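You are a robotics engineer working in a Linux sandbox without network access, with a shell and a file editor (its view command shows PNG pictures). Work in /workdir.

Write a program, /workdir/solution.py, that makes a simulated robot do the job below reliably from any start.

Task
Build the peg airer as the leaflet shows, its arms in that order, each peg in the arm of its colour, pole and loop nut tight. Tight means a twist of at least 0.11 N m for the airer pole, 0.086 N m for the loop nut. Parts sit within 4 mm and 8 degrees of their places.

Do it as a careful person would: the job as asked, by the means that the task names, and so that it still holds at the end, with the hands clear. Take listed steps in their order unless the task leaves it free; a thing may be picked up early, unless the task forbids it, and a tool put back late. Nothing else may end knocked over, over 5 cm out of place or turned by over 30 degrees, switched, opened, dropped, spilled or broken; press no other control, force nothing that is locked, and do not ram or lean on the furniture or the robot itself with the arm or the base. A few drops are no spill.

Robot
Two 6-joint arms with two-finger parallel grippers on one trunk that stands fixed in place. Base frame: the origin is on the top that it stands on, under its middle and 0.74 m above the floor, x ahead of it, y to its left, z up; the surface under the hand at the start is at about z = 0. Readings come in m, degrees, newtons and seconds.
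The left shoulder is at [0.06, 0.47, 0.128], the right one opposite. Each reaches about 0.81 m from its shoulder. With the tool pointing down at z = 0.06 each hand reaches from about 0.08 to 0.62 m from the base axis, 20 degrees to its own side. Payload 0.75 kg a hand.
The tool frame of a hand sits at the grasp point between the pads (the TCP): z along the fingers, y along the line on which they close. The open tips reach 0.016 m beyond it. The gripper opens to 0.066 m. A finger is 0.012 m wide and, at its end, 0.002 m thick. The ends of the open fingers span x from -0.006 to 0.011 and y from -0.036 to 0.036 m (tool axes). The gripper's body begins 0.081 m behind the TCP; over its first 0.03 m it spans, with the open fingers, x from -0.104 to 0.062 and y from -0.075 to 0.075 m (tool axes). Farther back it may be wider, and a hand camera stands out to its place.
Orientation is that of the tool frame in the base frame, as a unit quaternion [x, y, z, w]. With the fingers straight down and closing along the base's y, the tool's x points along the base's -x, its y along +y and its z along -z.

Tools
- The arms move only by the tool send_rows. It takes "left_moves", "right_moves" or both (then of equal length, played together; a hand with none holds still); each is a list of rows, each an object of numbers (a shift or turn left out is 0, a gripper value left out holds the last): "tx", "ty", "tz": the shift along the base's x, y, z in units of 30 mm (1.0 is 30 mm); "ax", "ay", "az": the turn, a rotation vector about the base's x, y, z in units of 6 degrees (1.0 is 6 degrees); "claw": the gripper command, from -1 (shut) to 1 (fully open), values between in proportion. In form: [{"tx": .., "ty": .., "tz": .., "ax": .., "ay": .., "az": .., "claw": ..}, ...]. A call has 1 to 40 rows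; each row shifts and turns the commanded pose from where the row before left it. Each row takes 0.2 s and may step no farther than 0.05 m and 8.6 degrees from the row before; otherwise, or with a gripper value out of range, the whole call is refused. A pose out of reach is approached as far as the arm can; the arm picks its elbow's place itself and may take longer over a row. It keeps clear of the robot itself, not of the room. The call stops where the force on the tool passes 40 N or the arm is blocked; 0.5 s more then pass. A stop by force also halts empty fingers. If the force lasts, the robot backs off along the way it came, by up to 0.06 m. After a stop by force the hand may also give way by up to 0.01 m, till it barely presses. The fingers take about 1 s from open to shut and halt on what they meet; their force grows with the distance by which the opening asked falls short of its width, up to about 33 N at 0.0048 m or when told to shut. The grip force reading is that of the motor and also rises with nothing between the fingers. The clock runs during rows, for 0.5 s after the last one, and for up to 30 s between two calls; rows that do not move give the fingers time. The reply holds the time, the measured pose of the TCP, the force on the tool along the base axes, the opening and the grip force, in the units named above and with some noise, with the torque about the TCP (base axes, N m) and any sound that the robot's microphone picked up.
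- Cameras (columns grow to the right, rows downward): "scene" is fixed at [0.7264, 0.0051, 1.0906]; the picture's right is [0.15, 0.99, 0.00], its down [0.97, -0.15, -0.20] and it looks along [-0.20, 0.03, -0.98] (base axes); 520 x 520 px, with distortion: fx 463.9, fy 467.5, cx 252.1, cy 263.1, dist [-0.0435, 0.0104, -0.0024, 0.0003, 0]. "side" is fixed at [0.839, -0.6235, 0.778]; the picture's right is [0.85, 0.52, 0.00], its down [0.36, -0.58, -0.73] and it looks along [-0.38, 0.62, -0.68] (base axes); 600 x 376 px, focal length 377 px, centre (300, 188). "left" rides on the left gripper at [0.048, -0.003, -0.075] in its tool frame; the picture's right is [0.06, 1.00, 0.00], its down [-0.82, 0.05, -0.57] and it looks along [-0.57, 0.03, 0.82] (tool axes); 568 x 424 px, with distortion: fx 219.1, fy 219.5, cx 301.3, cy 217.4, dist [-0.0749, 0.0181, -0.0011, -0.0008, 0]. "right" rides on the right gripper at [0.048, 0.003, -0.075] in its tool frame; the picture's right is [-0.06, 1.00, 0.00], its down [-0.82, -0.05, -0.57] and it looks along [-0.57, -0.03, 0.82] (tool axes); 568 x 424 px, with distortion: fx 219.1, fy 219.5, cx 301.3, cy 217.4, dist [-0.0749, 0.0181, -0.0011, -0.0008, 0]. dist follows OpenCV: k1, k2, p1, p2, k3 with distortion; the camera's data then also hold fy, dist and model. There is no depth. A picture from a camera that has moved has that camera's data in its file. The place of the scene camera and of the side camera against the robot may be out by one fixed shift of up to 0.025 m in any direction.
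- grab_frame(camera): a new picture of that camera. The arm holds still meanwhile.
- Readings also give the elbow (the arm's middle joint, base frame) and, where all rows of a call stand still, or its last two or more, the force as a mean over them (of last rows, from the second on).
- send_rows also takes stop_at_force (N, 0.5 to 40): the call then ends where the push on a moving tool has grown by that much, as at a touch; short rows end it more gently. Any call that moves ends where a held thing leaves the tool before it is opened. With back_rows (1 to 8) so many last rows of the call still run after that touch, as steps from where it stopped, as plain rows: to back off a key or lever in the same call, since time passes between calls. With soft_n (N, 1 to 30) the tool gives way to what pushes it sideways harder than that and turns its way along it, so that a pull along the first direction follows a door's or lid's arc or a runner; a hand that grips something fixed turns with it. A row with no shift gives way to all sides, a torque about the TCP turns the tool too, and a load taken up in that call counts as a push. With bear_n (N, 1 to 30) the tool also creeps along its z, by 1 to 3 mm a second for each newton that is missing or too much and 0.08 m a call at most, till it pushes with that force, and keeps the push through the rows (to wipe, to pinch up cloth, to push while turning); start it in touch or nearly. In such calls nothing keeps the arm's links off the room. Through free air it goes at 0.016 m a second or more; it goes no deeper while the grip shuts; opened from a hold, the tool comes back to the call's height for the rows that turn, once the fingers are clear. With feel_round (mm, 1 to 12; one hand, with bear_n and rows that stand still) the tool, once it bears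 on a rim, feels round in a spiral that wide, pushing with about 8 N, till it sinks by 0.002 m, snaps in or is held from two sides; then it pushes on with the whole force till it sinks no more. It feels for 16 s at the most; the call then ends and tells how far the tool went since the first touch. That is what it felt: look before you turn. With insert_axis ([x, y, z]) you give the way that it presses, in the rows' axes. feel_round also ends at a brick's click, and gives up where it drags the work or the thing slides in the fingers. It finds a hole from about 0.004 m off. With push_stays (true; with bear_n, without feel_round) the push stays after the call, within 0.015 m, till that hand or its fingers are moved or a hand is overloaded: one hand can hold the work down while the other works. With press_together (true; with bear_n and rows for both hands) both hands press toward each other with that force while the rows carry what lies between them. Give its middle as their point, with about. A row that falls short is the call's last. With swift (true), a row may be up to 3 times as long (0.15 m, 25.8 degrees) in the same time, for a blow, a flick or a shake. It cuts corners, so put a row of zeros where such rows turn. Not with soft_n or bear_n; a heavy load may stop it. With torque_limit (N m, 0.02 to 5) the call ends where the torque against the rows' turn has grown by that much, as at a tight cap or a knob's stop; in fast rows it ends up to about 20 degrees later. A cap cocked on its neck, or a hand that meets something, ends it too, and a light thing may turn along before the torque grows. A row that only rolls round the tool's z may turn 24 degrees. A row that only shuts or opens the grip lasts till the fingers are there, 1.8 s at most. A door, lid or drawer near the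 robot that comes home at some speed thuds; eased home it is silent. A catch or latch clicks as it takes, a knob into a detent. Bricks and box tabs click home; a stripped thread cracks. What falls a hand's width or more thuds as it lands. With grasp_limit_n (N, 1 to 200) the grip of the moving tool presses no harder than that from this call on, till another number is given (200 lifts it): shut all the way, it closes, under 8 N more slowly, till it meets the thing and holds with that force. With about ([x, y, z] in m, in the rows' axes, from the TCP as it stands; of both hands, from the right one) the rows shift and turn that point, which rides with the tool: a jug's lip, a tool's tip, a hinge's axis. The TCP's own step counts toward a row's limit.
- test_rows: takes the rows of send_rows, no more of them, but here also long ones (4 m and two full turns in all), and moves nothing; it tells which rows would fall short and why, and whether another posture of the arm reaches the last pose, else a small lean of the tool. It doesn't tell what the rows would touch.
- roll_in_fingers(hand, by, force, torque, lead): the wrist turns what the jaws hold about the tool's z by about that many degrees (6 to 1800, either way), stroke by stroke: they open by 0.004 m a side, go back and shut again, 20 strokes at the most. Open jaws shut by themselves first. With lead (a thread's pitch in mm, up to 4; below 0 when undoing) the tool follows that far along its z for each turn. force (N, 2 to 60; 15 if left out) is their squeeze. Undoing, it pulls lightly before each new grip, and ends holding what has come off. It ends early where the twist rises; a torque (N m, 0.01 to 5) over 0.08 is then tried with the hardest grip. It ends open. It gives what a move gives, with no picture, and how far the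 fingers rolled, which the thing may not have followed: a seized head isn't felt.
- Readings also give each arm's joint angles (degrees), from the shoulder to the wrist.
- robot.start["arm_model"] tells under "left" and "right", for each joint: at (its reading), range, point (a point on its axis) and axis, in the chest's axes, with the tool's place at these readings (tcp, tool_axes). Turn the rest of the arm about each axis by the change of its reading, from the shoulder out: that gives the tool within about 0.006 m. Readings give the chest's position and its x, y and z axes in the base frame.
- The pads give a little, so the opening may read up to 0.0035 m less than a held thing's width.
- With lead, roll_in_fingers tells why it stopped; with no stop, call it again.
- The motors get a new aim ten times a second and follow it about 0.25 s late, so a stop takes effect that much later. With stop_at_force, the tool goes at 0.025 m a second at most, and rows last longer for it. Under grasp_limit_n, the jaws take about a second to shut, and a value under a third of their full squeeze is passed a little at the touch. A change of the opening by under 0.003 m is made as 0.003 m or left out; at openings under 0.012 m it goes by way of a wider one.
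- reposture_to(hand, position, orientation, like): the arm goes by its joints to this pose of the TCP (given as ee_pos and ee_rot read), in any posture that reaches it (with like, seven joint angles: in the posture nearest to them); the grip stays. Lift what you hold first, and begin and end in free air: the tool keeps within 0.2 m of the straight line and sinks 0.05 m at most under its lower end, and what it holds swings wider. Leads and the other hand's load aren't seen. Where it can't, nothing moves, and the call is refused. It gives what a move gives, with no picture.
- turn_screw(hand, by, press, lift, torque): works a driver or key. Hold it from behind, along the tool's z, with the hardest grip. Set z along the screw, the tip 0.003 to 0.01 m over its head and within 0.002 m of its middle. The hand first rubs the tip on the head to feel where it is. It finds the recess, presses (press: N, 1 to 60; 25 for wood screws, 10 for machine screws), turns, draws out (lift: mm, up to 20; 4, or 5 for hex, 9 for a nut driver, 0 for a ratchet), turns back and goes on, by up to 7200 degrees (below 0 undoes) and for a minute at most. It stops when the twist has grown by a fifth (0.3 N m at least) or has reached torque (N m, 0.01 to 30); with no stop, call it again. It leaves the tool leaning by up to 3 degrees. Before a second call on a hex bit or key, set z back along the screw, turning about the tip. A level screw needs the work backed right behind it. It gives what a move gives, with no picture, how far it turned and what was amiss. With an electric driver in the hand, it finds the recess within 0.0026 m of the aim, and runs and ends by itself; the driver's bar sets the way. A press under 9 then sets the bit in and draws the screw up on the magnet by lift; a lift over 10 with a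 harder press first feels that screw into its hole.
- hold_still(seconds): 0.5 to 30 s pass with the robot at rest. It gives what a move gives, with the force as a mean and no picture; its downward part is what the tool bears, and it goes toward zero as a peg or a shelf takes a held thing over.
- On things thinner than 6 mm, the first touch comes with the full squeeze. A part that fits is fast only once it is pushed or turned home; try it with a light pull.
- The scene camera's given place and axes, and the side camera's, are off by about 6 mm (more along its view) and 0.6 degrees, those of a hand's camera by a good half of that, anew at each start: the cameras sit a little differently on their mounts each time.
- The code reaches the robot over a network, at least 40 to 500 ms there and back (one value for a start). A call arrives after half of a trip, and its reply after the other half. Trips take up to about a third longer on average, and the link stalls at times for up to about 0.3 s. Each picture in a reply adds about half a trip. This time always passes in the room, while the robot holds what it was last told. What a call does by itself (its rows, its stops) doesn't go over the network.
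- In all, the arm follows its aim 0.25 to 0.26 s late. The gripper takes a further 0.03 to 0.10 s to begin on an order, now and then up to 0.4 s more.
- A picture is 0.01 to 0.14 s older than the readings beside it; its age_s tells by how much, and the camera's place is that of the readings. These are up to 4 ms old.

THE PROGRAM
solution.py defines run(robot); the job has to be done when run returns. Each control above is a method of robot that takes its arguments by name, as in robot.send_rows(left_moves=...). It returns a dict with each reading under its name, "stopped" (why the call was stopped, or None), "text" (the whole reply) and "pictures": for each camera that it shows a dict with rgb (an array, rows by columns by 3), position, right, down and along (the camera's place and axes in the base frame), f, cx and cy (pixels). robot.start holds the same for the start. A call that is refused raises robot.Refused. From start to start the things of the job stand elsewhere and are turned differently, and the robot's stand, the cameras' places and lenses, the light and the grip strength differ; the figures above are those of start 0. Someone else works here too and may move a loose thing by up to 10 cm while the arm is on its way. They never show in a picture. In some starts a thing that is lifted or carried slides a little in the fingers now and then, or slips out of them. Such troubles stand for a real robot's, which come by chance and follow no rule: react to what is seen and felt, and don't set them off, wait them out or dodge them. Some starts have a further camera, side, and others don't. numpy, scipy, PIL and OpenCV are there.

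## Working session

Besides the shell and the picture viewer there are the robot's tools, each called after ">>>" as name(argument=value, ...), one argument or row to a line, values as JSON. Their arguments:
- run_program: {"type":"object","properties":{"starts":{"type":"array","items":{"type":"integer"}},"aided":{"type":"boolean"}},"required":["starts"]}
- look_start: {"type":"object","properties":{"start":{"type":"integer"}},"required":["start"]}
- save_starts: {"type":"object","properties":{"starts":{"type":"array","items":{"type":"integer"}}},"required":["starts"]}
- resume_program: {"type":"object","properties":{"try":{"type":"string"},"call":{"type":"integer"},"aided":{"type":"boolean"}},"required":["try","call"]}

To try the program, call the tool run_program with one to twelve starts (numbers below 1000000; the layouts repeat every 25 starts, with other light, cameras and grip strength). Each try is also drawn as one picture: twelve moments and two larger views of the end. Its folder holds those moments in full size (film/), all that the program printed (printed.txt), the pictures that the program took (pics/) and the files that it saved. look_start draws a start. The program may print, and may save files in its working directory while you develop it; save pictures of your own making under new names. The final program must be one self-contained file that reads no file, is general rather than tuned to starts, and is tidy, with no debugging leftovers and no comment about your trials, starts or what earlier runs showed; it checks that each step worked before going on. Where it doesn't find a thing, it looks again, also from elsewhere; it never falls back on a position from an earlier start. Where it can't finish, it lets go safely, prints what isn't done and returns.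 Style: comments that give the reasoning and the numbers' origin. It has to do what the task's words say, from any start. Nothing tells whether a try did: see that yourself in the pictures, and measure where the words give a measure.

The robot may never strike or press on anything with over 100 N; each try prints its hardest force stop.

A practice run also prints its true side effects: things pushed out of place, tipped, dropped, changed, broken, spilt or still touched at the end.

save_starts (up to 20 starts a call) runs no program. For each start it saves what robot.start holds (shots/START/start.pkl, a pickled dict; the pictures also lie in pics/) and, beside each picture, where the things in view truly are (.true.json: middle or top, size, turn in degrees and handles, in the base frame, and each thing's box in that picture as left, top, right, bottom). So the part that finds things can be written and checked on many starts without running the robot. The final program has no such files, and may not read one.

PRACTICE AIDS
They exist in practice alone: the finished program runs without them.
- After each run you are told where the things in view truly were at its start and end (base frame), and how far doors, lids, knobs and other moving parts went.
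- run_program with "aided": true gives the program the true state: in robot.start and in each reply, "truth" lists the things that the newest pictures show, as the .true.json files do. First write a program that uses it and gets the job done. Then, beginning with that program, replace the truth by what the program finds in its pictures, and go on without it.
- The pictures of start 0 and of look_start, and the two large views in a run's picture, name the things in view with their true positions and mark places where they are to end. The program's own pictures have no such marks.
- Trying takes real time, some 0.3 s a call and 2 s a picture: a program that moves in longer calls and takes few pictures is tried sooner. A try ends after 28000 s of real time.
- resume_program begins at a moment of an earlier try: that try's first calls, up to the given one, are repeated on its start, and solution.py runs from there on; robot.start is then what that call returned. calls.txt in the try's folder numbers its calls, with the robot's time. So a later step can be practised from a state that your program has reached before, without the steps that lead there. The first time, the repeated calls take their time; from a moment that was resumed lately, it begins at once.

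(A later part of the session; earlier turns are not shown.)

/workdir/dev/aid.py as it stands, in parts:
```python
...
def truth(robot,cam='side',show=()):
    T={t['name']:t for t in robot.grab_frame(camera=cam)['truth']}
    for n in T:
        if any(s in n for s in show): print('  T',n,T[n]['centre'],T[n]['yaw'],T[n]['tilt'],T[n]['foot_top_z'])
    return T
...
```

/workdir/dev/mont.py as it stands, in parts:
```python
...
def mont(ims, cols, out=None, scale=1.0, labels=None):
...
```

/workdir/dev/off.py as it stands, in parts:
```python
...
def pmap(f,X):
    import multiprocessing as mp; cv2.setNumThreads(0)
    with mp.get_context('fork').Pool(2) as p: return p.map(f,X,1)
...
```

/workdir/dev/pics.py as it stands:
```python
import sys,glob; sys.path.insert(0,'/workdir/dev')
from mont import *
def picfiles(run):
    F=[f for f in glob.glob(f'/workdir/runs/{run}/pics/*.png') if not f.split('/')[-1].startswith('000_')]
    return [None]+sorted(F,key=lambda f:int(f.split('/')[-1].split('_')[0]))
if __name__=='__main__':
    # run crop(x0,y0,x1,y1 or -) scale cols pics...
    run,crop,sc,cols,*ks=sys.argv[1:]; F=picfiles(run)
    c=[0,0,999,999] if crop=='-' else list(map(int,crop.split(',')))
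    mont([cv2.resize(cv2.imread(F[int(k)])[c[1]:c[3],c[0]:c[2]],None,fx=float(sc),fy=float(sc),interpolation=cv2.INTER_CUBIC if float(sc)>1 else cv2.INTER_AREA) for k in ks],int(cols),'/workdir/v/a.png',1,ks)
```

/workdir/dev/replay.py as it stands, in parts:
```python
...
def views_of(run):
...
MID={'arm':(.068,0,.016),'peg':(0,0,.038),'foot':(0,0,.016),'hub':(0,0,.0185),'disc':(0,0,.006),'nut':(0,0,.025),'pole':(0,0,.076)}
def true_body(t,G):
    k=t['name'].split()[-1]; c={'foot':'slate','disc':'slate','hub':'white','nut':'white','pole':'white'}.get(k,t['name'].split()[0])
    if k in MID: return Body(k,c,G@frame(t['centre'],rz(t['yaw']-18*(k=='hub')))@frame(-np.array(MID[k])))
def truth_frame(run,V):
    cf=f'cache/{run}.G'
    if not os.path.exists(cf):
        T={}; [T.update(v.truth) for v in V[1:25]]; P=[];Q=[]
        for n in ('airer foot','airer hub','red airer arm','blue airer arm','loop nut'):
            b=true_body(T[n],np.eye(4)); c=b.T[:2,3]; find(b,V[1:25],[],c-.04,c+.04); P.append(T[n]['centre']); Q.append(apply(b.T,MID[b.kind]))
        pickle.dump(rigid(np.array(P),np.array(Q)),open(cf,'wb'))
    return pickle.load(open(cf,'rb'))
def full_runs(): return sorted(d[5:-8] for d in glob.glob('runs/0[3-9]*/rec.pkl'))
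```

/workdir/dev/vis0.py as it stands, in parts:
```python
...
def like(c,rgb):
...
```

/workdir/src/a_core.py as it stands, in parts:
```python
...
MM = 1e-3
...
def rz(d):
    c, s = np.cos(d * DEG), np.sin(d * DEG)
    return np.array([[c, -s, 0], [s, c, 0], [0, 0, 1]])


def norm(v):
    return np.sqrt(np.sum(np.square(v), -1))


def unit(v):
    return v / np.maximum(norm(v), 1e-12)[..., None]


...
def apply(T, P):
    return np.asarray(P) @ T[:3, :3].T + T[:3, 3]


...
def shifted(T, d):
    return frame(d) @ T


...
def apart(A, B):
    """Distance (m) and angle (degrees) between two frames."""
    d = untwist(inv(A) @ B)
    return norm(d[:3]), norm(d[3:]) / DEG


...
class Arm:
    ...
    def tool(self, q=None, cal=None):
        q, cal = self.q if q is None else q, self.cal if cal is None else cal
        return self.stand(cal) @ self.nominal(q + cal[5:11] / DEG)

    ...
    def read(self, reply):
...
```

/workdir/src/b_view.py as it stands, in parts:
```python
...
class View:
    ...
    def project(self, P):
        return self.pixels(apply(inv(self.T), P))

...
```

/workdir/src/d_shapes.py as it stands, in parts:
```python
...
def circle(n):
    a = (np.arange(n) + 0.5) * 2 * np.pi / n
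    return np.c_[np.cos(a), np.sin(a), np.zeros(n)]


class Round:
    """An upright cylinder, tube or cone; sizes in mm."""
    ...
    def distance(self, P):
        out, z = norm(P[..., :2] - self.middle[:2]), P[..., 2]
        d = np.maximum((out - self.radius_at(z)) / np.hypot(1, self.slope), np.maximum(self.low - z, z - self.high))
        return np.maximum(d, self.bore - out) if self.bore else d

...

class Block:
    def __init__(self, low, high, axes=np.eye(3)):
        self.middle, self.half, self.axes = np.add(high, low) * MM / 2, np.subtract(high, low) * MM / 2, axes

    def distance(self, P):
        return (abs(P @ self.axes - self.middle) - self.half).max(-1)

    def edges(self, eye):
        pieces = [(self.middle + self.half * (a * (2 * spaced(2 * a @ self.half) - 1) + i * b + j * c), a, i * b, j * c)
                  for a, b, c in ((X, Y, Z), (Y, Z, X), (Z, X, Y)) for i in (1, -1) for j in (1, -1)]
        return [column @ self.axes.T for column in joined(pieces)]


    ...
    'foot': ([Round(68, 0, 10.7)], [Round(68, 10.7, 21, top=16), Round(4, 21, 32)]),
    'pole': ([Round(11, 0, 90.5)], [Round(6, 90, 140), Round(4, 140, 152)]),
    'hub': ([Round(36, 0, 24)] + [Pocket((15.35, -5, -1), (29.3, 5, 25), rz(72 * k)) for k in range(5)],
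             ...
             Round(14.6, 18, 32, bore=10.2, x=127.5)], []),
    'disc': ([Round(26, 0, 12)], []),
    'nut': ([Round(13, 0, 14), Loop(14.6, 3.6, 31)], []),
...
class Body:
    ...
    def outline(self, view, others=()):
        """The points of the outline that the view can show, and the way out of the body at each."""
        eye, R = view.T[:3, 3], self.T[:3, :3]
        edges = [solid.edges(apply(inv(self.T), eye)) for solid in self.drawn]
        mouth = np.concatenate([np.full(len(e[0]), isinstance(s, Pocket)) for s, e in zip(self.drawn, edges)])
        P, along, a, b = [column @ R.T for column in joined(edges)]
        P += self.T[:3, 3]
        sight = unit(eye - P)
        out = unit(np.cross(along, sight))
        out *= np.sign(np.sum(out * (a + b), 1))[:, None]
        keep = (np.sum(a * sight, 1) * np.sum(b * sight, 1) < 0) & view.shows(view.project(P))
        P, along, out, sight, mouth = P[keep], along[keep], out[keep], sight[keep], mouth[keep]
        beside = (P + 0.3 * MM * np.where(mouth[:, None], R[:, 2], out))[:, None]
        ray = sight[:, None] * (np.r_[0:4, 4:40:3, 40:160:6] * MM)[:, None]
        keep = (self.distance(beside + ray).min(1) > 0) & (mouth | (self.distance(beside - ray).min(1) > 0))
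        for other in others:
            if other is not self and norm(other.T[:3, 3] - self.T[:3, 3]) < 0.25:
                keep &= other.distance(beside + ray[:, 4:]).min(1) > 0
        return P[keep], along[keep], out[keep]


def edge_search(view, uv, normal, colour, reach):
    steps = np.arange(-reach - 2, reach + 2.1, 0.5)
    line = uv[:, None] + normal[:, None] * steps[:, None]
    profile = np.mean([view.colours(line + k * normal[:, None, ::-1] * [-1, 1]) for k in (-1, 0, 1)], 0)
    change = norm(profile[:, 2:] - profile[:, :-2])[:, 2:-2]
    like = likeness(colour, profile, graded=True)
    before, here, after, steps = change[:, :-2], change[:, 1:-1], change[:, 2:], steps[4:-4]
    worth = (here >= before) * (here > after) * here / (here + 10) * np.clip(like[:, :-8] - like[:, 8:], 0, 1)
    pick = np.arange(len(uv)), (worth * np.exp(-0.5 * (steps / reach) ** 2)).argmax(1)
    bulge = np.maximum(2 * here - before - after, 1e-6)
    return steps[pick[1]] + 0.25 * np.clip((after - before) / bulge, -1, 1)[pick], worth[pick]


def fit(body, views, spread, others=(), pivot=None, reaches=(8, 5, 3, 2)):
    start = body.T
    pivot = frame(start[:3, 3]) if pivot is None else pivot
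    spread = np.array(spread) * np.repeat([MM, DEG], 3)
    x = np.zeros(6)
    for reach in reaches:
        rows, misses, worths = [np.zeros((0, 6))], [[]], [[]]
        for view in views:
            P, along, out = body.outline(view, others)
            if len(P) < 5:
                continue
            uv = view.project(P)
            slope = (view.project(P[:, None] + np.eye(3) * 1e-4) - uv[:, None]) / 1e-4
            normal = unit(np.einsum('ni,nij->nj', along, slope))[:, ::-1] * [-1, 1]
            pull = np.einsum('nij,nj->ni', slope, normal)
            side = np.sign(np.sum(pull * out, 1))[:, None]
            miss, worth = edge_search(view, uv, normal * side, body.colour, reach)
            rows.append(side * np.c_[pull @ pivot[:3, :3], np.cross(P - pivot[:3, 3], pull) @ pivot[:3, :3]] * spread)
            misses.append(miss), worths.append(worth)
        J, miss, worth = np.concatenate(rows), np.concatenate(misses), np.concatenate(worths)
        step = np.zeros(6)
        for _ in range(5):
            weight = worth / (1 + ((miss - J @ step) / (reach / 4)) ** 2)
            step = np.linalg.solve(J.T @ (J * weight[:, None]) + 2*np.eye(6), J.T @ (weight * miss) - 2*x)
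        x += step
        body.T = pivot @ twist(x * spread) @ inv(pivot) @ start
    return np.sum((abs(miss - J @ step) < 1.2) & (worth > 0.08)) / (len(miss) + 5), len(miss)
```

View /workdir/v/a.png

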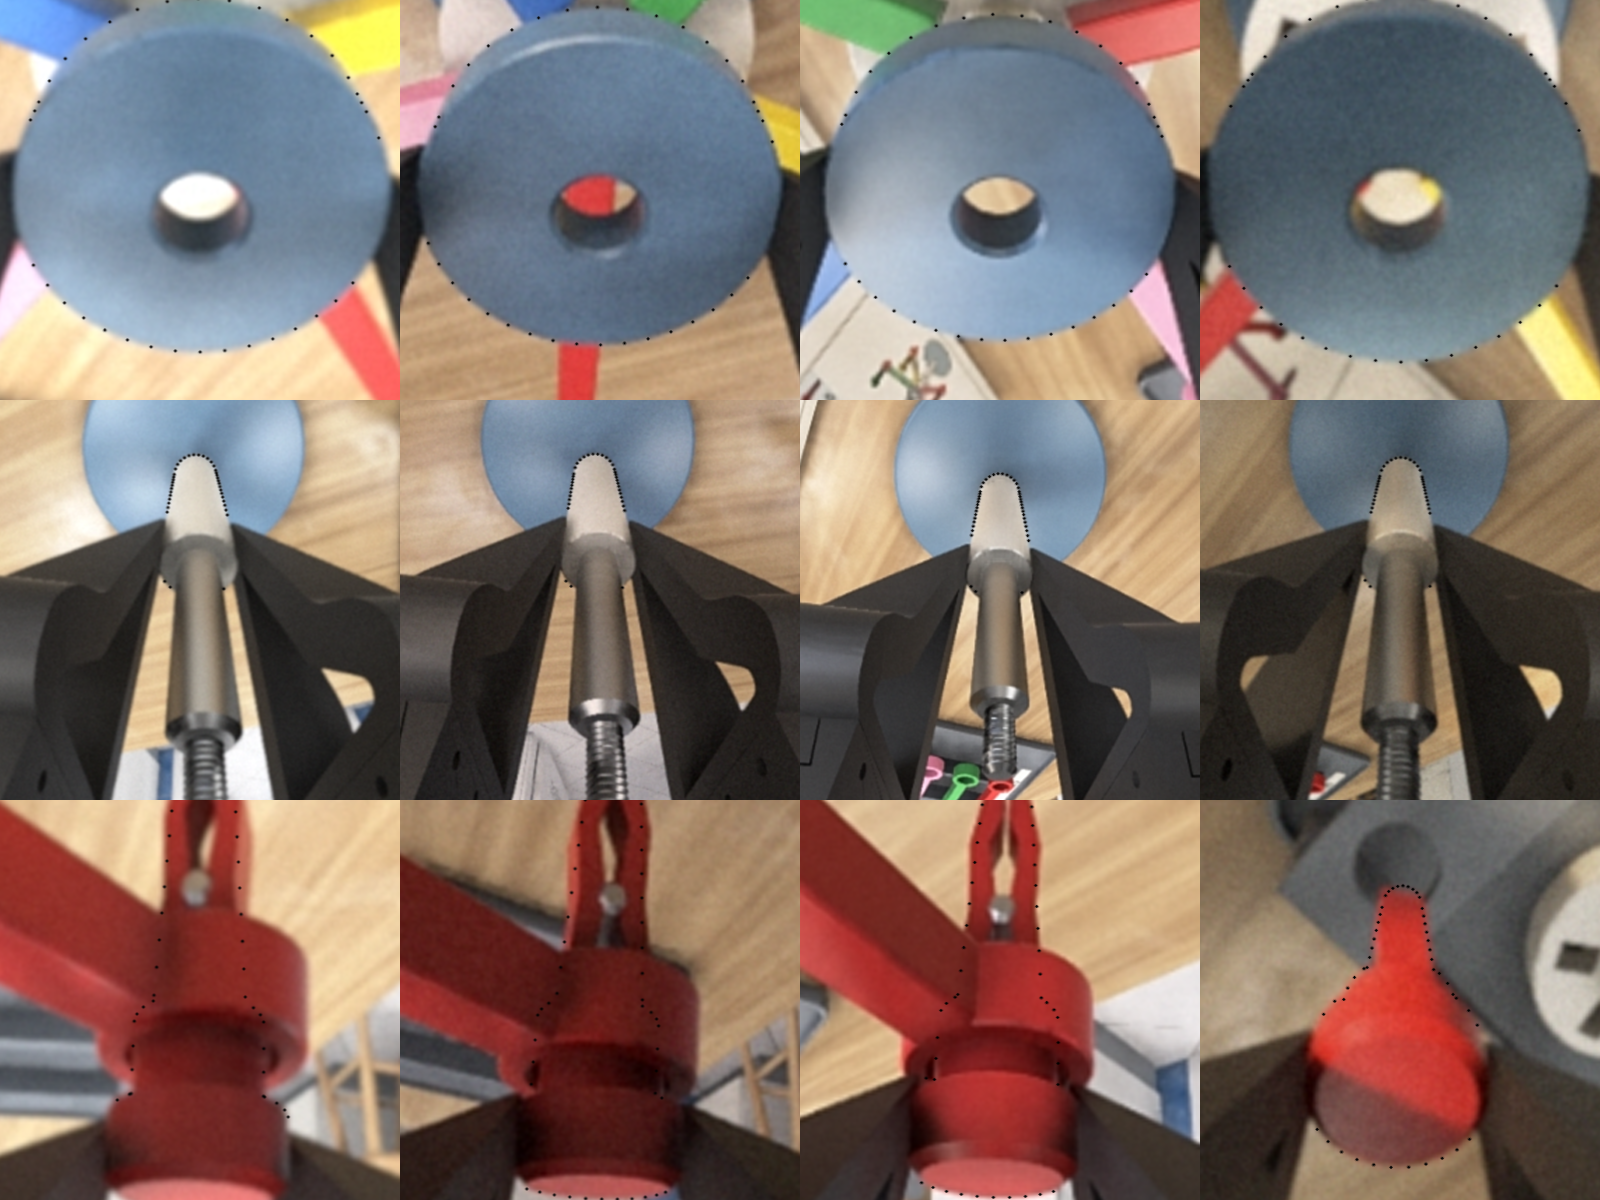

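```bash
cd /workdir && python3 - <<'E'
s=open('src/d_shapes.py').read()
s=s.replace('''class Block:
    def __init__''','''class Metal(Round):
    """A round of bare metal, which has no colour to go by."""


class Block:
    def __init__''')
s=s.replace("'pole': ([Round(11, 0, 90.5)], [Round(6, 90, 140), Round(4, 140, 152)]),","'pole': ([Round(11, 0, 90.5), Metal(6, 90, 139), Metal(3.8, 139, 151.5)], []),")
s=s.replace("'disc': ([Round(26, 0, 12)], []),","'disc': ([Round(26, 0, 12, bore=6.5)], []),")
s=s.replace("""        mouth = np.concatenate([np.full(len(e[0]), isinstance(s, Pocket)) for s, e in zip(self.drawn, edges)])
""","""        mouth, metal = [np.concatenate([np.full(len(e[0]), isinstance(s, sort)) for s, e in zip(self.drawn, edges)])
                        for sort in (Pocket, Metal)]
""")
s=s.replace("P, along, out, sight, mouth = P[keep], along[keep], out[keep], sight[keep], mouth[keep]","P, along, out, sight, mouth, metal = [column[keep] for column in (P, along, out, sight, mouth, metal)]")
s=s.replace("return P[keep], along[keep], out[keep]","return P[keep], along[keep], out[keep], metal[keep]")
s=s.replace("def edge_search(view, uv, normal, colour, reach):","def edge_search(view, uv, normal, colour, metal, reach):")
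s=s.replace("np.clip(like[:, :-8] - like[:, 8:], 0, 1)","np.clip(like[:, :-8] - like[:, 8:] + FLOOR, 0.5 * metal[:, None], 1 - 0.5 * metal[:, None])")
s=s.replace("P, along, out = body.outline(view, others)","P, along, out, metal = body.outline(view, others)").replace("body.colour, reach)","body.colour, metal, reach)")
s=s.replace("def edge_search","FLOOR = 0\n\n\ndef edge_search")
open('src/d_shapes.py','w').write(s)
E
cat > dev/ev_close.py <<'E'
exec(open('/workdir/dev/replay.py').read())
def job(run):
    global FLOOR
    V=views_of(run); G=truth_frame(run,V); out=[]; rng=np.random.default_rng(0); T={}
    for v in V[1:]:
        T.update(v.truth)
        if v.k<25 or v.width<.06: continue
        B={n:true_body(t,G) for n,t in T.items() if t['tilt']<3}; B={n:b for n,b in B.items() if b}
        for n,b in B.items():
            if n in v.truth and b.distance(v.arm.tool(v.q)[:3,3])<.1 and len(b.outline(v,B.values())[0])>20 and rng.random()<(.25 if b.kind=='arm' else 1):
                T0=b.T; d=rng.normal(size=3)*[2,2,0]*MM; far=rz(rng.uniform(0,360))@X*rng.uniform(.03,.08); row=[]
                for FLOOR in (0,.1,.2):
                    b.T=shifted(T0,d); s=fit(b,[v],(4,4,.5,.3,.3,3),B.values(),None,(14,8,5,3,2))[0]; e=norm((apply(b.T,MID[b.kind])-apply(T0,MID[b.kind]))[:2])/MM
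                    b.T=shifted(T0,far); s2=fit(b,[v],(4,4,.5,.3,.3,3),B.values(),None,(14,8,5,3,2))[0]
                    row.append((s,e,s2 if apart(b.T,T0)[0]>.005 else 0))
                b.T=T0; out.append((b.kind,row))
    return out
O=sum(pmap(job,full_runs()),[])
for k in MID:
    R=np.array([r for kk,r in O if kk==k])
    print(k,len(R),*[f"| sup {np.percentile(R[:,i,0],[0,5,50]).round(2)} err {np.percentile(R[:,i,1],[50,95]).round(1)} false {np.percentile(R[:,i,2],[90,100]).round(2)}" for i in range(3)])
E
time python3 dev/ev_close.py
```

```text
arm 39 | sup [0.46 0.54 0.76] err [1.2 2.3] false [0.1  0.43] | sup [0.44 0.57 0.77] err [1.2 2.3] false [0.23 0.53] | sup [0.48 0.62 0.79] err [1.2 2.4] false [0.45 0.75]
peg 34 | sup [0.38 0.48 0.69] err [0.8 1.8] false [0.07 0.12] | sup [0.38 0.5  0.71] err [0.8 1.8] false [0.11 0.14] | sup [0.43 0.54 0.75] err [0.8 1.8] false [0.27 0.31]
foot 30 | sup [0.61 0.69 0.88] err [0.9 1.8] false [0.03 0.05] | sup [0.61 0.68 0.9 ] err [0.9 1.8] false [0.04 0.06] | sup [0.6  0.68 0.88] err [0.9 1.8] false [0.12 0.15]
hub 63 | sup [0.36 0.45 0.81] err [0.8 1.6] false [0.12 0.17] | sup [0.36 0.45 0.81] err [0.8 1.6] false [0.15 0.22] | sup [0.36 0.49 0.81] err [0.8 1.6] false [0.22 0.36]
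disc 27 | sup [0.33 0.41 0.59] err [1.1 4.5] false [0.09 0.13] | sup [0.31 0.37 0.6 ] err [1.2 5.1] false [0.15 0.2 ] | sup [0.29 0.39 0.57] err [1.2 5.6] false [0.28 0.36]
nut 15 | sup [0.82 0.85 0.89] err [1.1 1.9] false [0.14 0.17] | sup [0.85 0.87 0.91] err [1.1 1.9] false [0.17 0.19] | sup [0.87 0.87 0.91] err [1.1 1.9] false [0.21 0.38]
pole 62 | sup [0.38 0.42 0.73] err [1.4 4.8] false [0.44 0.69] | sup [0.38 0.42 0.73] err [1.4 4.8] false [0.5 0.7] | sup [0.38 0.42 0.73] err [1.4 4.8] false [0.48 0.73]
real	0m30.797s
user	0m59.975s
sys	0m0.471s
```

```bash
cd /workdir && cat >> dev/replay.py <<'E'
def matches(v,b,others=(),k=3,size=400,centre=None):
    im=cv2.resize(v.rgb[:,:,::-1],None,fx=k,fy=k,interpolation=cv2.INTER_CUBIC)
    P,along,out,*rest=b.outline(v,others); uv=v.project(P); t=unit(v.project(P+along*1e-4)-uv); n=t[:,::-1]*[-1,1]; n*=np.sign(np.sum(n*(v.project(P+out*1e-4)-uv),1))[:,None]
    miss,worth=edge_search(v,uv,n,b.colour,*rest,2)
    for p,m,w in zip(uv,miss,worth): cv2.circle(im,tuple(np.round(((p+.5)*k-.5)*16).astype(int).tolist()),22,(0,0,0) if w<=.08 else (0,255,0) if abs(m)<1.2 else (255,0,255),-1,cv2.LINE_AA,4)
    return cv2.getRectSubPix(im,(size,size),tuple((((uv.min(0)+uv.max(0))/2+.5)*k).tolist()))
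E
cat > /tmp/a.py <<'E'
exec(open('/workdir/dev/replay.py').read())
def job(run):
    V=views_of(run); G=truth_frame(run,V); ims=[]
    for lo,hi,w in ((0,.02,1),(.17,.2,0),(.15,.16,1)):
        for v in V[25:]:
            t=v.truth.get('clamp disc')
            if t and lo<t['centre'][2]<hi and (v.width>.06)==w and norm(v.arm.tool(v.q)[:3,3]-t['centre'])<.08:
                b=true_body(t,G); s=fit(b,[v],(3,3,.5,.3,.3,1),(),None,(14,8,5,3,2)); ims.append(matches(v,b,(),3,390)); break
    return ims
I=pmap(job,full_runs()[2:6])
mont([i[k] for k in range(3) for i in I],4,'v/a.png')
E
python3 /tmp/a.py
```

```text
Traceback (most recent call last):
  File "/tmp/a.py", line 11, in <module>
    mont([i[k] for k in range(3) for i in I],4,'v/a.png')
          ~^^^
IndexError: list index out of range
```

View /workdir/v/a.png

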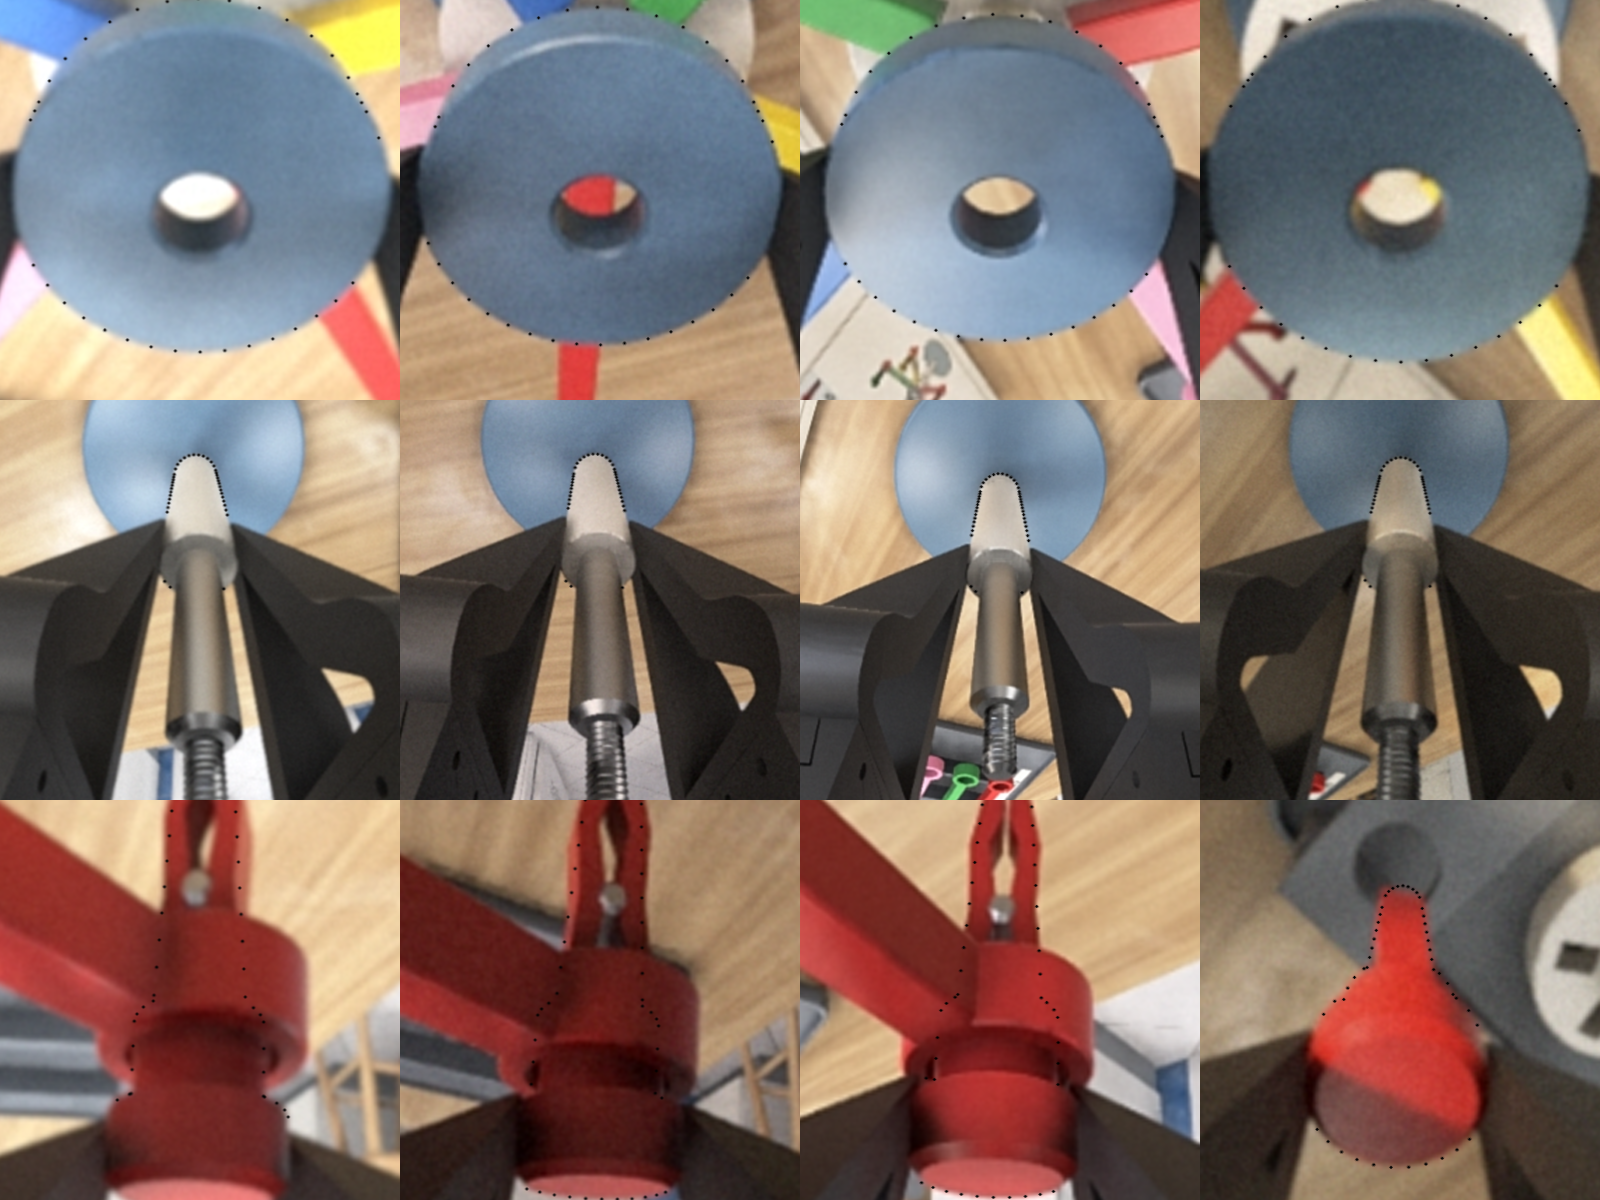

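```bash
cd /workdir && sed -i 's/for i in I\]/for i in I if len(i)>k]/; s/<.08:/<.13:/' /tmp/a.py && python3 /tmp/a.py
```

```text
(no output)
```

View /workdir/v/a.png

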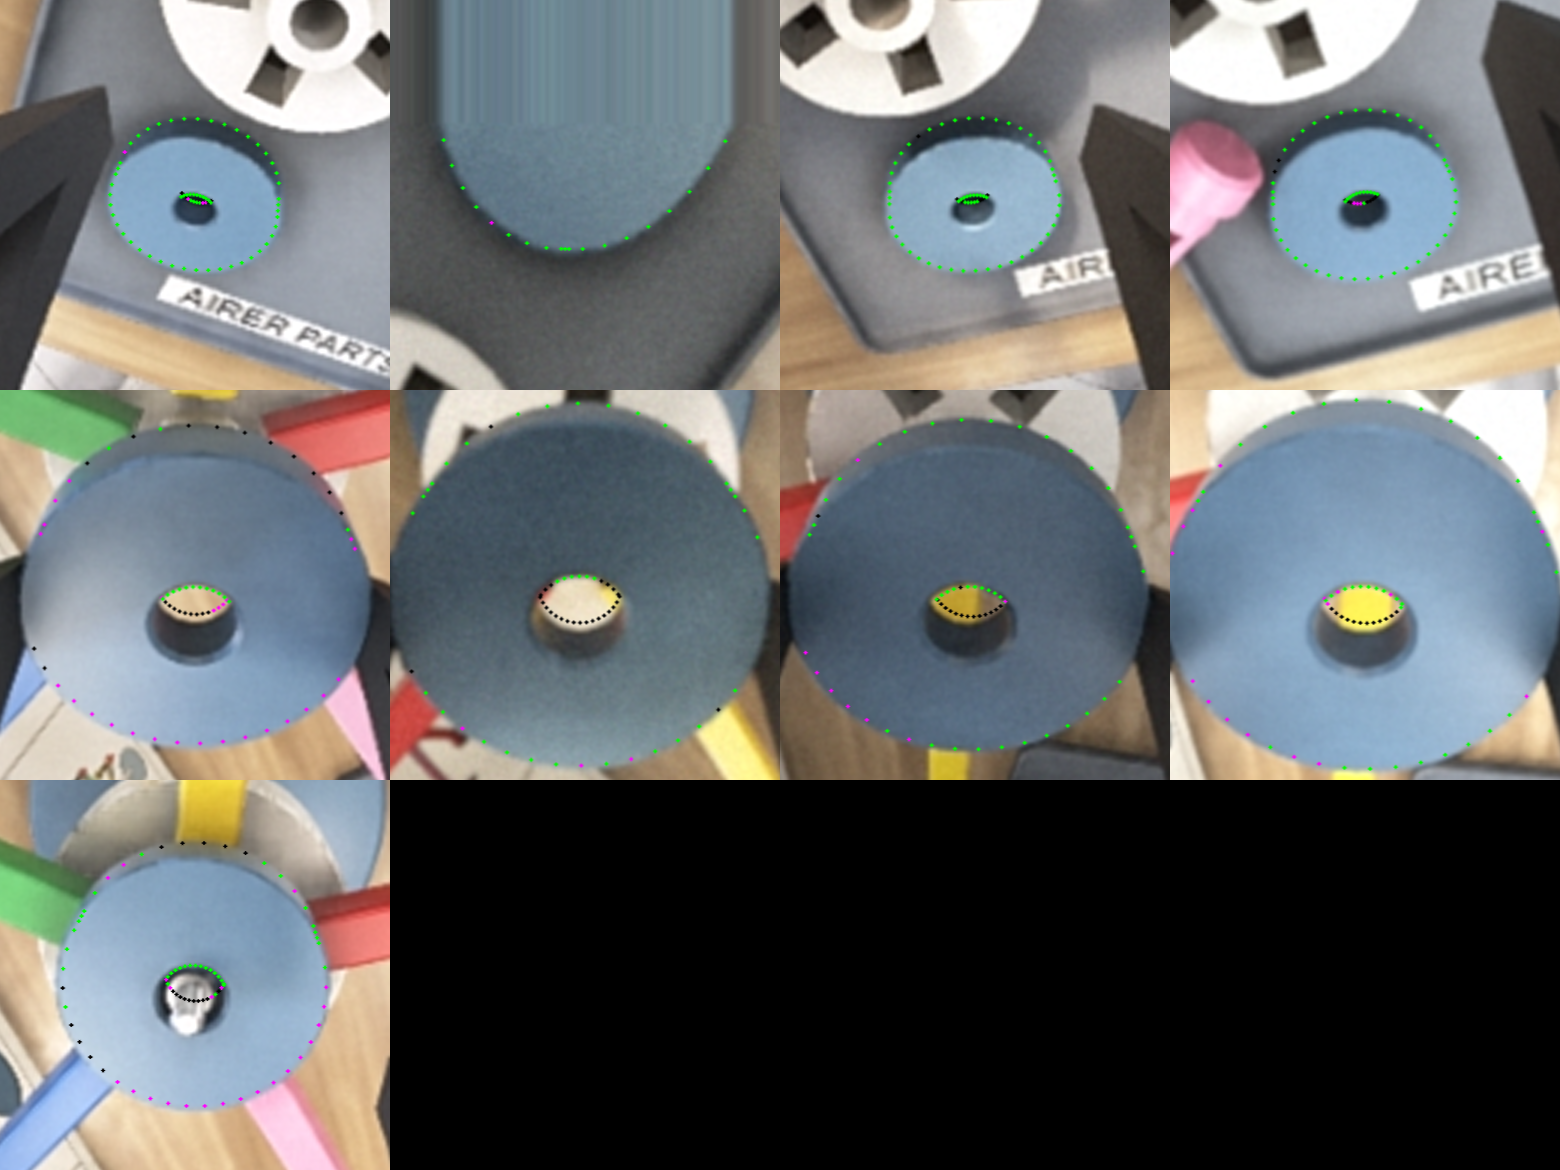

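```bash
cd /workdir && wc -l src/*.py dev/*.py && cat src/a_core.py
```

```text
   301 src/a_core.py
    94 src/b_view.py
    76 src/c_calib.py
   193 src/d_shapes.py
   112 src/e_find.py
   209 src/f_plan.py
   405 src/g_job.py
    29 dev/aid.py
    76 dev/ba.py
    37 dev/ba2.py
    99 dev/base0.py
    38 dev/dry.py
    39 dev/em.py
    32 dev/em2.py
    21 dev/ev_close.py
    22 dev/ev_find.py
    10 dev/ev_fit.py
    10 dev/ev_spot.py
    53 dev/exp_peg.py
    40 dev/hooks.py
    15 dev/mont.py
    46 dev/off.py
    10 dev/pics.py
    20 dev/plot.py
    56 dev/replay.py
    45 dev/survey_opt.py
     6 dev/tr.py
   135 dev/vis0.py
    11 dev/yaws.py
  2240 total
import collections
import functools
import itertools

import cv2
import numpy as np
from scipy.spatial import Delaunay
from scipy.spatial.transform import Rotation

MM = 1e-3
DEG = np.pi / 180
X, Y, Z = np.eye(3)


# ---------------------------------------------------------------- frames

def rx(d):
    c, s = np.cos(d * DEG), np.sin(d * DEG)
    return np.array([[1, 0, 0], [0, c, -s], [0, s, c]])


def ry(d):
    c, s = np.cos(d * DEG), np.sin(d * DEG)
    return np.array([[c, 0, s], [0, 1, 0], [-s, 0, c]])


def rz(d):
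    c, s = np.cos(d * DEG), np.sin(d * DEG)
    return np.array([[c, -s, 0], [s, c, 0], [0, 0, 1]])


def norm(v):
    return np.sqrt(np.sum(np.square(v), -1))


def unit(v):
    return v / np.maximum(norm(v), 1e-12)[..., None]


def wrap(d, period=360):
    return (d + period / 2) % period - period / 2


def bearing(v):
    return np.arctan2(v[1], v[0]) / DEG


def frame(p=(0, 0, 0), R=np.eye(3)):
    T = np.eye(4)
    T[:3, :3], T[:3, 3] = R, p
    return T


def inv(T):
    return frame(-T[:3, :3].T @ T[:3, 3], T[:3, :3].T)


def apply(T, P):
    return np.asarray(P) @ T[:3, :3].T + T[:3, 3]


def twist(x):
    """The frame of a shift x[:3] and a rotation vector x[3:]."""
    return frame(x[:3], cv2.Rodrigues(np.array(x[3:], float))[0])


def untwist(T):
    return np.r_[T[:3, 3], Rotation.from_matrix(T[:3, :3]).as_rotvec()]


def shifted(T, d):
    return frame(d) @ T


def between(A, B, t):
    turn = Rotation.from_matrix(B[:3, :3] @ A[:3, :3].T).as_rotvec()
    return frame(A[:3, 3] + (B[:3, 3] - A[:3, 3]) * t, cv2.Rodrigues(turn * t)[0] @ A[:3, :3])


def apart(A, B):
    """Distance (m) and angle (degrees) between two frames."""
    d = untwist(inv(A) @ B)
    return norm(d[:3]), norm(d[3:]) / DEG


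def pointing(heading, lean=0, roll=0):
    """Tool axes with the fingers down, their tips swung out by lean toward heading, the camera underneath."""
    return rz(heading) @ ry(180 - lean) @ rz(roll)


# ---------------------------------------------------------------- the arms

UPPER_ARM, FOREARM, HAND = np.array([0.05955, 0, 0.3]), 0.3, 0.1997
LOWEST = np.array([-175, -104, 2, -175, -105, -175.])
HIGHEST = np.array([175, 70, 178, 175, 126, 175.])
PLAY = np.array([0.15, 1.35, 0.3, 0.12, 0.35, 0.33])
PACE = np.array([4.5, 4.5, 6, 11, 11, 11])
JOINT = np.eye(6)
OPEN = 0.066


class Trouble(Exception):
    """A step cannot be done, or did not work."""


class Arm:
    def __init__(self, robot, name, first):
        self.robot, self.name = robot, name
        self.sign = -1 if name == 'left' else 1
        self.shoulder = np.array([0.06, -0.47 * self.sign, 0.128])
        self.cal, self.mount = np.zeros(17), None
        self.load = self.grip = self.held = self.retreat = None
        self.sag = np.array([0, 1.5, 0, 0, 0.3, 0.])
        self.way = np.zeros(6)
        self.read(first)
        self.aim = self.q

    def chain(self, q):
        R0 = rz(q[0])
        R1 = R0 @ ry(q[1])
        R2 = R1 @ ry(q[2])
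        R3 = R2 @ rz(q[3])
        R = R3 @ ry(q[4]) @ rz(q[5])
        elbow = self.shoulder + R1 @ UPPER_ARM
        wrist = elbow + R2[:, 2] * FOREARM
        pivots = np.array([self.shoulder, self.shoulder, elbow, wrist, wrist, wrist])
        axes = np.array([Z, R1[:, 1], R2[:, 1], R3[:, 2], R3[:, 1], R[:, 2]])
        return frame(wrist + R[:, 2] * HAND, R), pivots, axes

    def nominal(self, q):
        return self.chain(q)[0]

    def stand(self, cal):
        return frame(self.shoulder) @ twist(np.r_[cal[:5], 0]) @ frame(-self.shoulder)

    def tool(self, q=None, cal=None):
        q, cal = self.q if q is None else q, self.cal if cal is None else cal
        return self.stand(cal) @ self.nominal(q + cal[5:11] / DEG)

    def camera(self, q, cal=None):
        cal = self.cal if cal is None else cal
        return self.tool(q, cal) @ self.mount @ twist(cal[11:])

    def joints(self, T, reach=0.604):
        T = inv(self.stand(self.cal)) @ T
        w = T[:3, 3] - T[:3, 2] * HAND - self.shoulder
        if not 0.15 < norm(w) < reach:
            return None
        upper, crook = norm(UPPER_ARM), np.arctan2(UPPER_ARM[0], UPPER_ARM[2])
        bend = np.arccos((w @ w - upper ** 2 - FOREARM ** 2) / (2 * upper * FOREARM))
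        lift = np.arctan2(norm(w[:2]), w[2]) - np.arctan2(FOREARM * np.sin(bend), upper + FOREARM * np.cos(bend))
        M = (rz(bearing(w)) @ ry((lift + bend) / DEG)).T @ T[:3, :3]
        q = np.array([bearing(w), (lift - crook) / DEG, (bend + crook) / DEG, bearing(M[:2, 2]),
                      np.arccos(min(M[2, 2], 1)) / DEG, bearing(M[2, :2] * [-1, 1])]) - self.cal[5:11] / DEG
        return q if np.all((q > LOWEST + 3) & (q < HIGHEST - 3)) else None

    def read(self, reply):
        self.reply = reply
        s = self.sign
        q = np.array(reply[self.name + '_joint angles'])[[0, 1, 3, 4, 5, 6]] * [s, 1, 1, s, 1, s]
        T, pivots, axes = self.chain(q)
        turn = Rotation.from_quat(reply[self.name + '_ee_rot']) * Rotation.from_matrix(T[:3, :3].T)
        miss = np.r_[(reply[self.name + '_ee_pos'] - T[:3, 3]) / 1e-4, turn.as_rotvec() / 1e-3, np.zeros(6)]
        J = np.r_[np.cross(axes, T[:3, 3] - pivots).T * DEG / 1e-4, axes.T * DEG / 1e-3, np.eye(6) / 0.03]
        self.q = q + np.linalg.lstsq(J, miss, rcond=None)[0]
        self.width = reply[self.name + '_gripper_width']

    def send(self, rows):
        for i in range(0, len(rows), 40):
            self.read(self.robot.send_rows(**{self.name + '_moves': rows[i:i + 40]}))
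            stopped = self.reply['stopped'] or 'now the measured' in self.reply['text']
            if stopped:
                note('STOP', self.reply['stopped'], self.reply['text'].split('clock')[0])
                self.anchor()
            if self.load and self.width < self.grip.width / 2:
                lost, self.load = self.load, None
                lost.T = self.tool() @ self.held
                raise Trouble(f'the {lost} left the fingers')
            if stopped:
                raise Trouble(f'the {self.name} arm was stopped')

    def steer(self, aims, rest=0, most=8.4):
        rows = []
        for aim in aims:
            A, B = self.nominal(self.aim), self.nominal(aim)
            shift, turn = B[:3, 3] - A[:3, 3], Rotation.from_matrix(B[:3, :3] @ A[:3, :3].T).as_rotvec(degrees=True)
            n = int(max(norm(shift) / 0.048, norm(turn) / most)) + 1
            rows += [dict(zip(('tx', 'ty', 'tz', 'ax', 'ay', 'az'), (np.r_[shift / 0.03, turn / 6] / n).tolist()))] * n
            self.aim = aim
        self.send(rows + [{'tx': 0.0}] * rest)

    def roll(self, degrees):
        self.steer([self.aim + JOINT[5] * degrees * share for share in ((0.5, 1) if abs(degrees) > 90 else (1,))], most=23.9)

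    def follow(self, path):
        aims, before = [], self.q
        for q in path:
            self.way = np.clip(self.way + (q - before) / 0.1, -1, 1)
            aims.append(q - self.sag + self.way * PLAY)
            before = q
        self.steer(aims, 2)
        self.sag += 0.7 * np.clip(self.q - path[-1], -1.5, 1.5)

    def anchor(self):
        self.aim = self.q - self.sag
        T = self.nominal(self.aim)
        self.read(self.robot.reposture_to(hand=self.name, position=T[:3, 3].tolist(),
                                          orientation=Rotation.from_matrix(T[:3, :3]).as_quat().tolist(),
                                          like=list(self.reply[self.name + '_joint angles'])))
        self.way = np.zeros(6)

    def travel(self, path):
        rows = np.r_[0, np.cumsum(np.max(abs(np.diff(path, axis=0)) / PACE, 1))]
        n = int(1.5 * rows[-1]) + 2
        t = np.arange(1, n + 1) / n
        eased = rows[-1] * (t - 0.7 * np.sin(2 * np.pi * t) / (2 * np.pi))
        self.follow(np.transpose([np.interp(eased, rows, angles) for angles in np.transpose(path)]))

    def line(self, T, step=0.012):
        here = self.tool()
        distance, angle = apart(here, T)
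        n = int(max(distance / step, angle / 5)) + 1
        path = [self.joints(between(here, T, k / n)) for k in range(1, n + 1)]
        if any(q is None for q in path) or abs(np.diff([self.q] + path, axis=0)).max() > 25:
            raise Trouble(f'the {self.name} arm cannot follow a line')
        self.follow(path)

    def joint_step(self, shift, turn=(0, 0, 0)):
        T, pivots, axes = self.chain(self.q)
        return np.linalg.solve(np.r_[np.cross(axes, T[:3, 3] - pivots).T, axes.T] * DEG, np.r_[shift, turn])

    def sink(self, depth, rows=1):
        step = depth / norm(self.tool()[:2, 3] - self.shoulder[:2]) / DEG
        slack = (np.sign(step) - self.way[1]) * PLAY[1] * 0.85
        self.way[1] = np.sign(step)
        self.steer([self.aim + JOINT[1] * (slack + step * k / rows) for k in range(1, rows + 1)], 1)

    def settle(self, point, place, across=0.7 * MM, height=2 * MM):
        idle = np.zeros(3)
        for k in range(14):
            here = apply(self.tool(), point)
            miss = place - here
            if abs(miss[2]) > height:
                step = 0.7 * miss * Z
                self.sink(-step[2])
            elif norm(miss[:2]) > across:
                step = 0.7 * miss * [1, 1, 0]
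                self.steer([self.aim + self.joint_step(step)], 1)
            else:
                break
            idle += step - (apply(self.tool(), point) - here)
            if norm(idle) > 0.025:
                raise Trouble(f'the {self.name} hand is held up')
        note('  settle', k, (apply(self.tool(), point) - place) / MM)

    def seat(self, point, place, rim, floor, press=7 * MM, widest=7 * MM):
        here = apply(self.tool(), point)
        place = np.array(place[:2])
        wanted = here[2]
        radius, phase, offset = 0, 0, np.zeros(3)
        per_metre = JOINT[1] / norm(here[:2] - self.shoulder[:2]) / DEG
        slack = (1 - self.way[1]) * PLAY[1] * 0.85 * JOINT[1]
        self.way[1] = 1
        trace = []
        for _ in range(90):
            inside = here[2] < rim - 4 * MM
            stalled = here[2] - wanted > press
            if here[2] < floor - 2 * MM or stalled and (here[2] < floor + 2.5 * MM or radius > widest):
                break
            if inside:
                place += 0.3 * (here[:2] - place)
            aim = self.aim + slack + self.joint_step(np.r_[place - here[:2], 0] * (0.25 if stalled else 0.5))
            slack = 0
            if stalled:
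                radius = max(radius + 0.25 * MM, 1.5 * MM)
                aims = []
                for _ in range(2):
                    phase += 55
                    aim = aim + self.joint_step(rz(phase) @ X * radius - offset)
                    offset = rz(phase) @ X * radius
                    aims.append(aim)
            else:
                aim, radius, offset = aim - self.joint_step(offset), 0, np.zeros(3)
                room = min(wanted, here[2]) - (floor if inside else rim)
                if room > 14 * MM and here[2] - wanted < 3 * MM:
                    wanted -= 6 * MM
                    aims = [aim + self.joint_step(-6 * MM * Z * k / 2) for k in (1, 2)]
                else:
                    wanted -= 2.5 * MM
                    aims = [aim + per_metre * 2.5 * MM]
            self.steer(aims)
            here = apply(self.tool(), point)
            wanted = min(wanted, here[2])
            trace.append(np.round(np.r_[here[:2] - place, here[2] - rim, radius] / MM, 1).tolist())
        note('  seat', len(trace), *trace[:3], '..', *trace[3:-1:3], trace[-1], 'floor', (floor - rim) / MM)
        self.steer([self.aim - per_metre * (here[2] - wanted) - self.joint_step(offset)])
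        return here[2]

    def jaws(self, width):
        self.send([{'claw': float(np.clip(2 * width / OPEN - 1, -1, 1))}])
        return self.width
```

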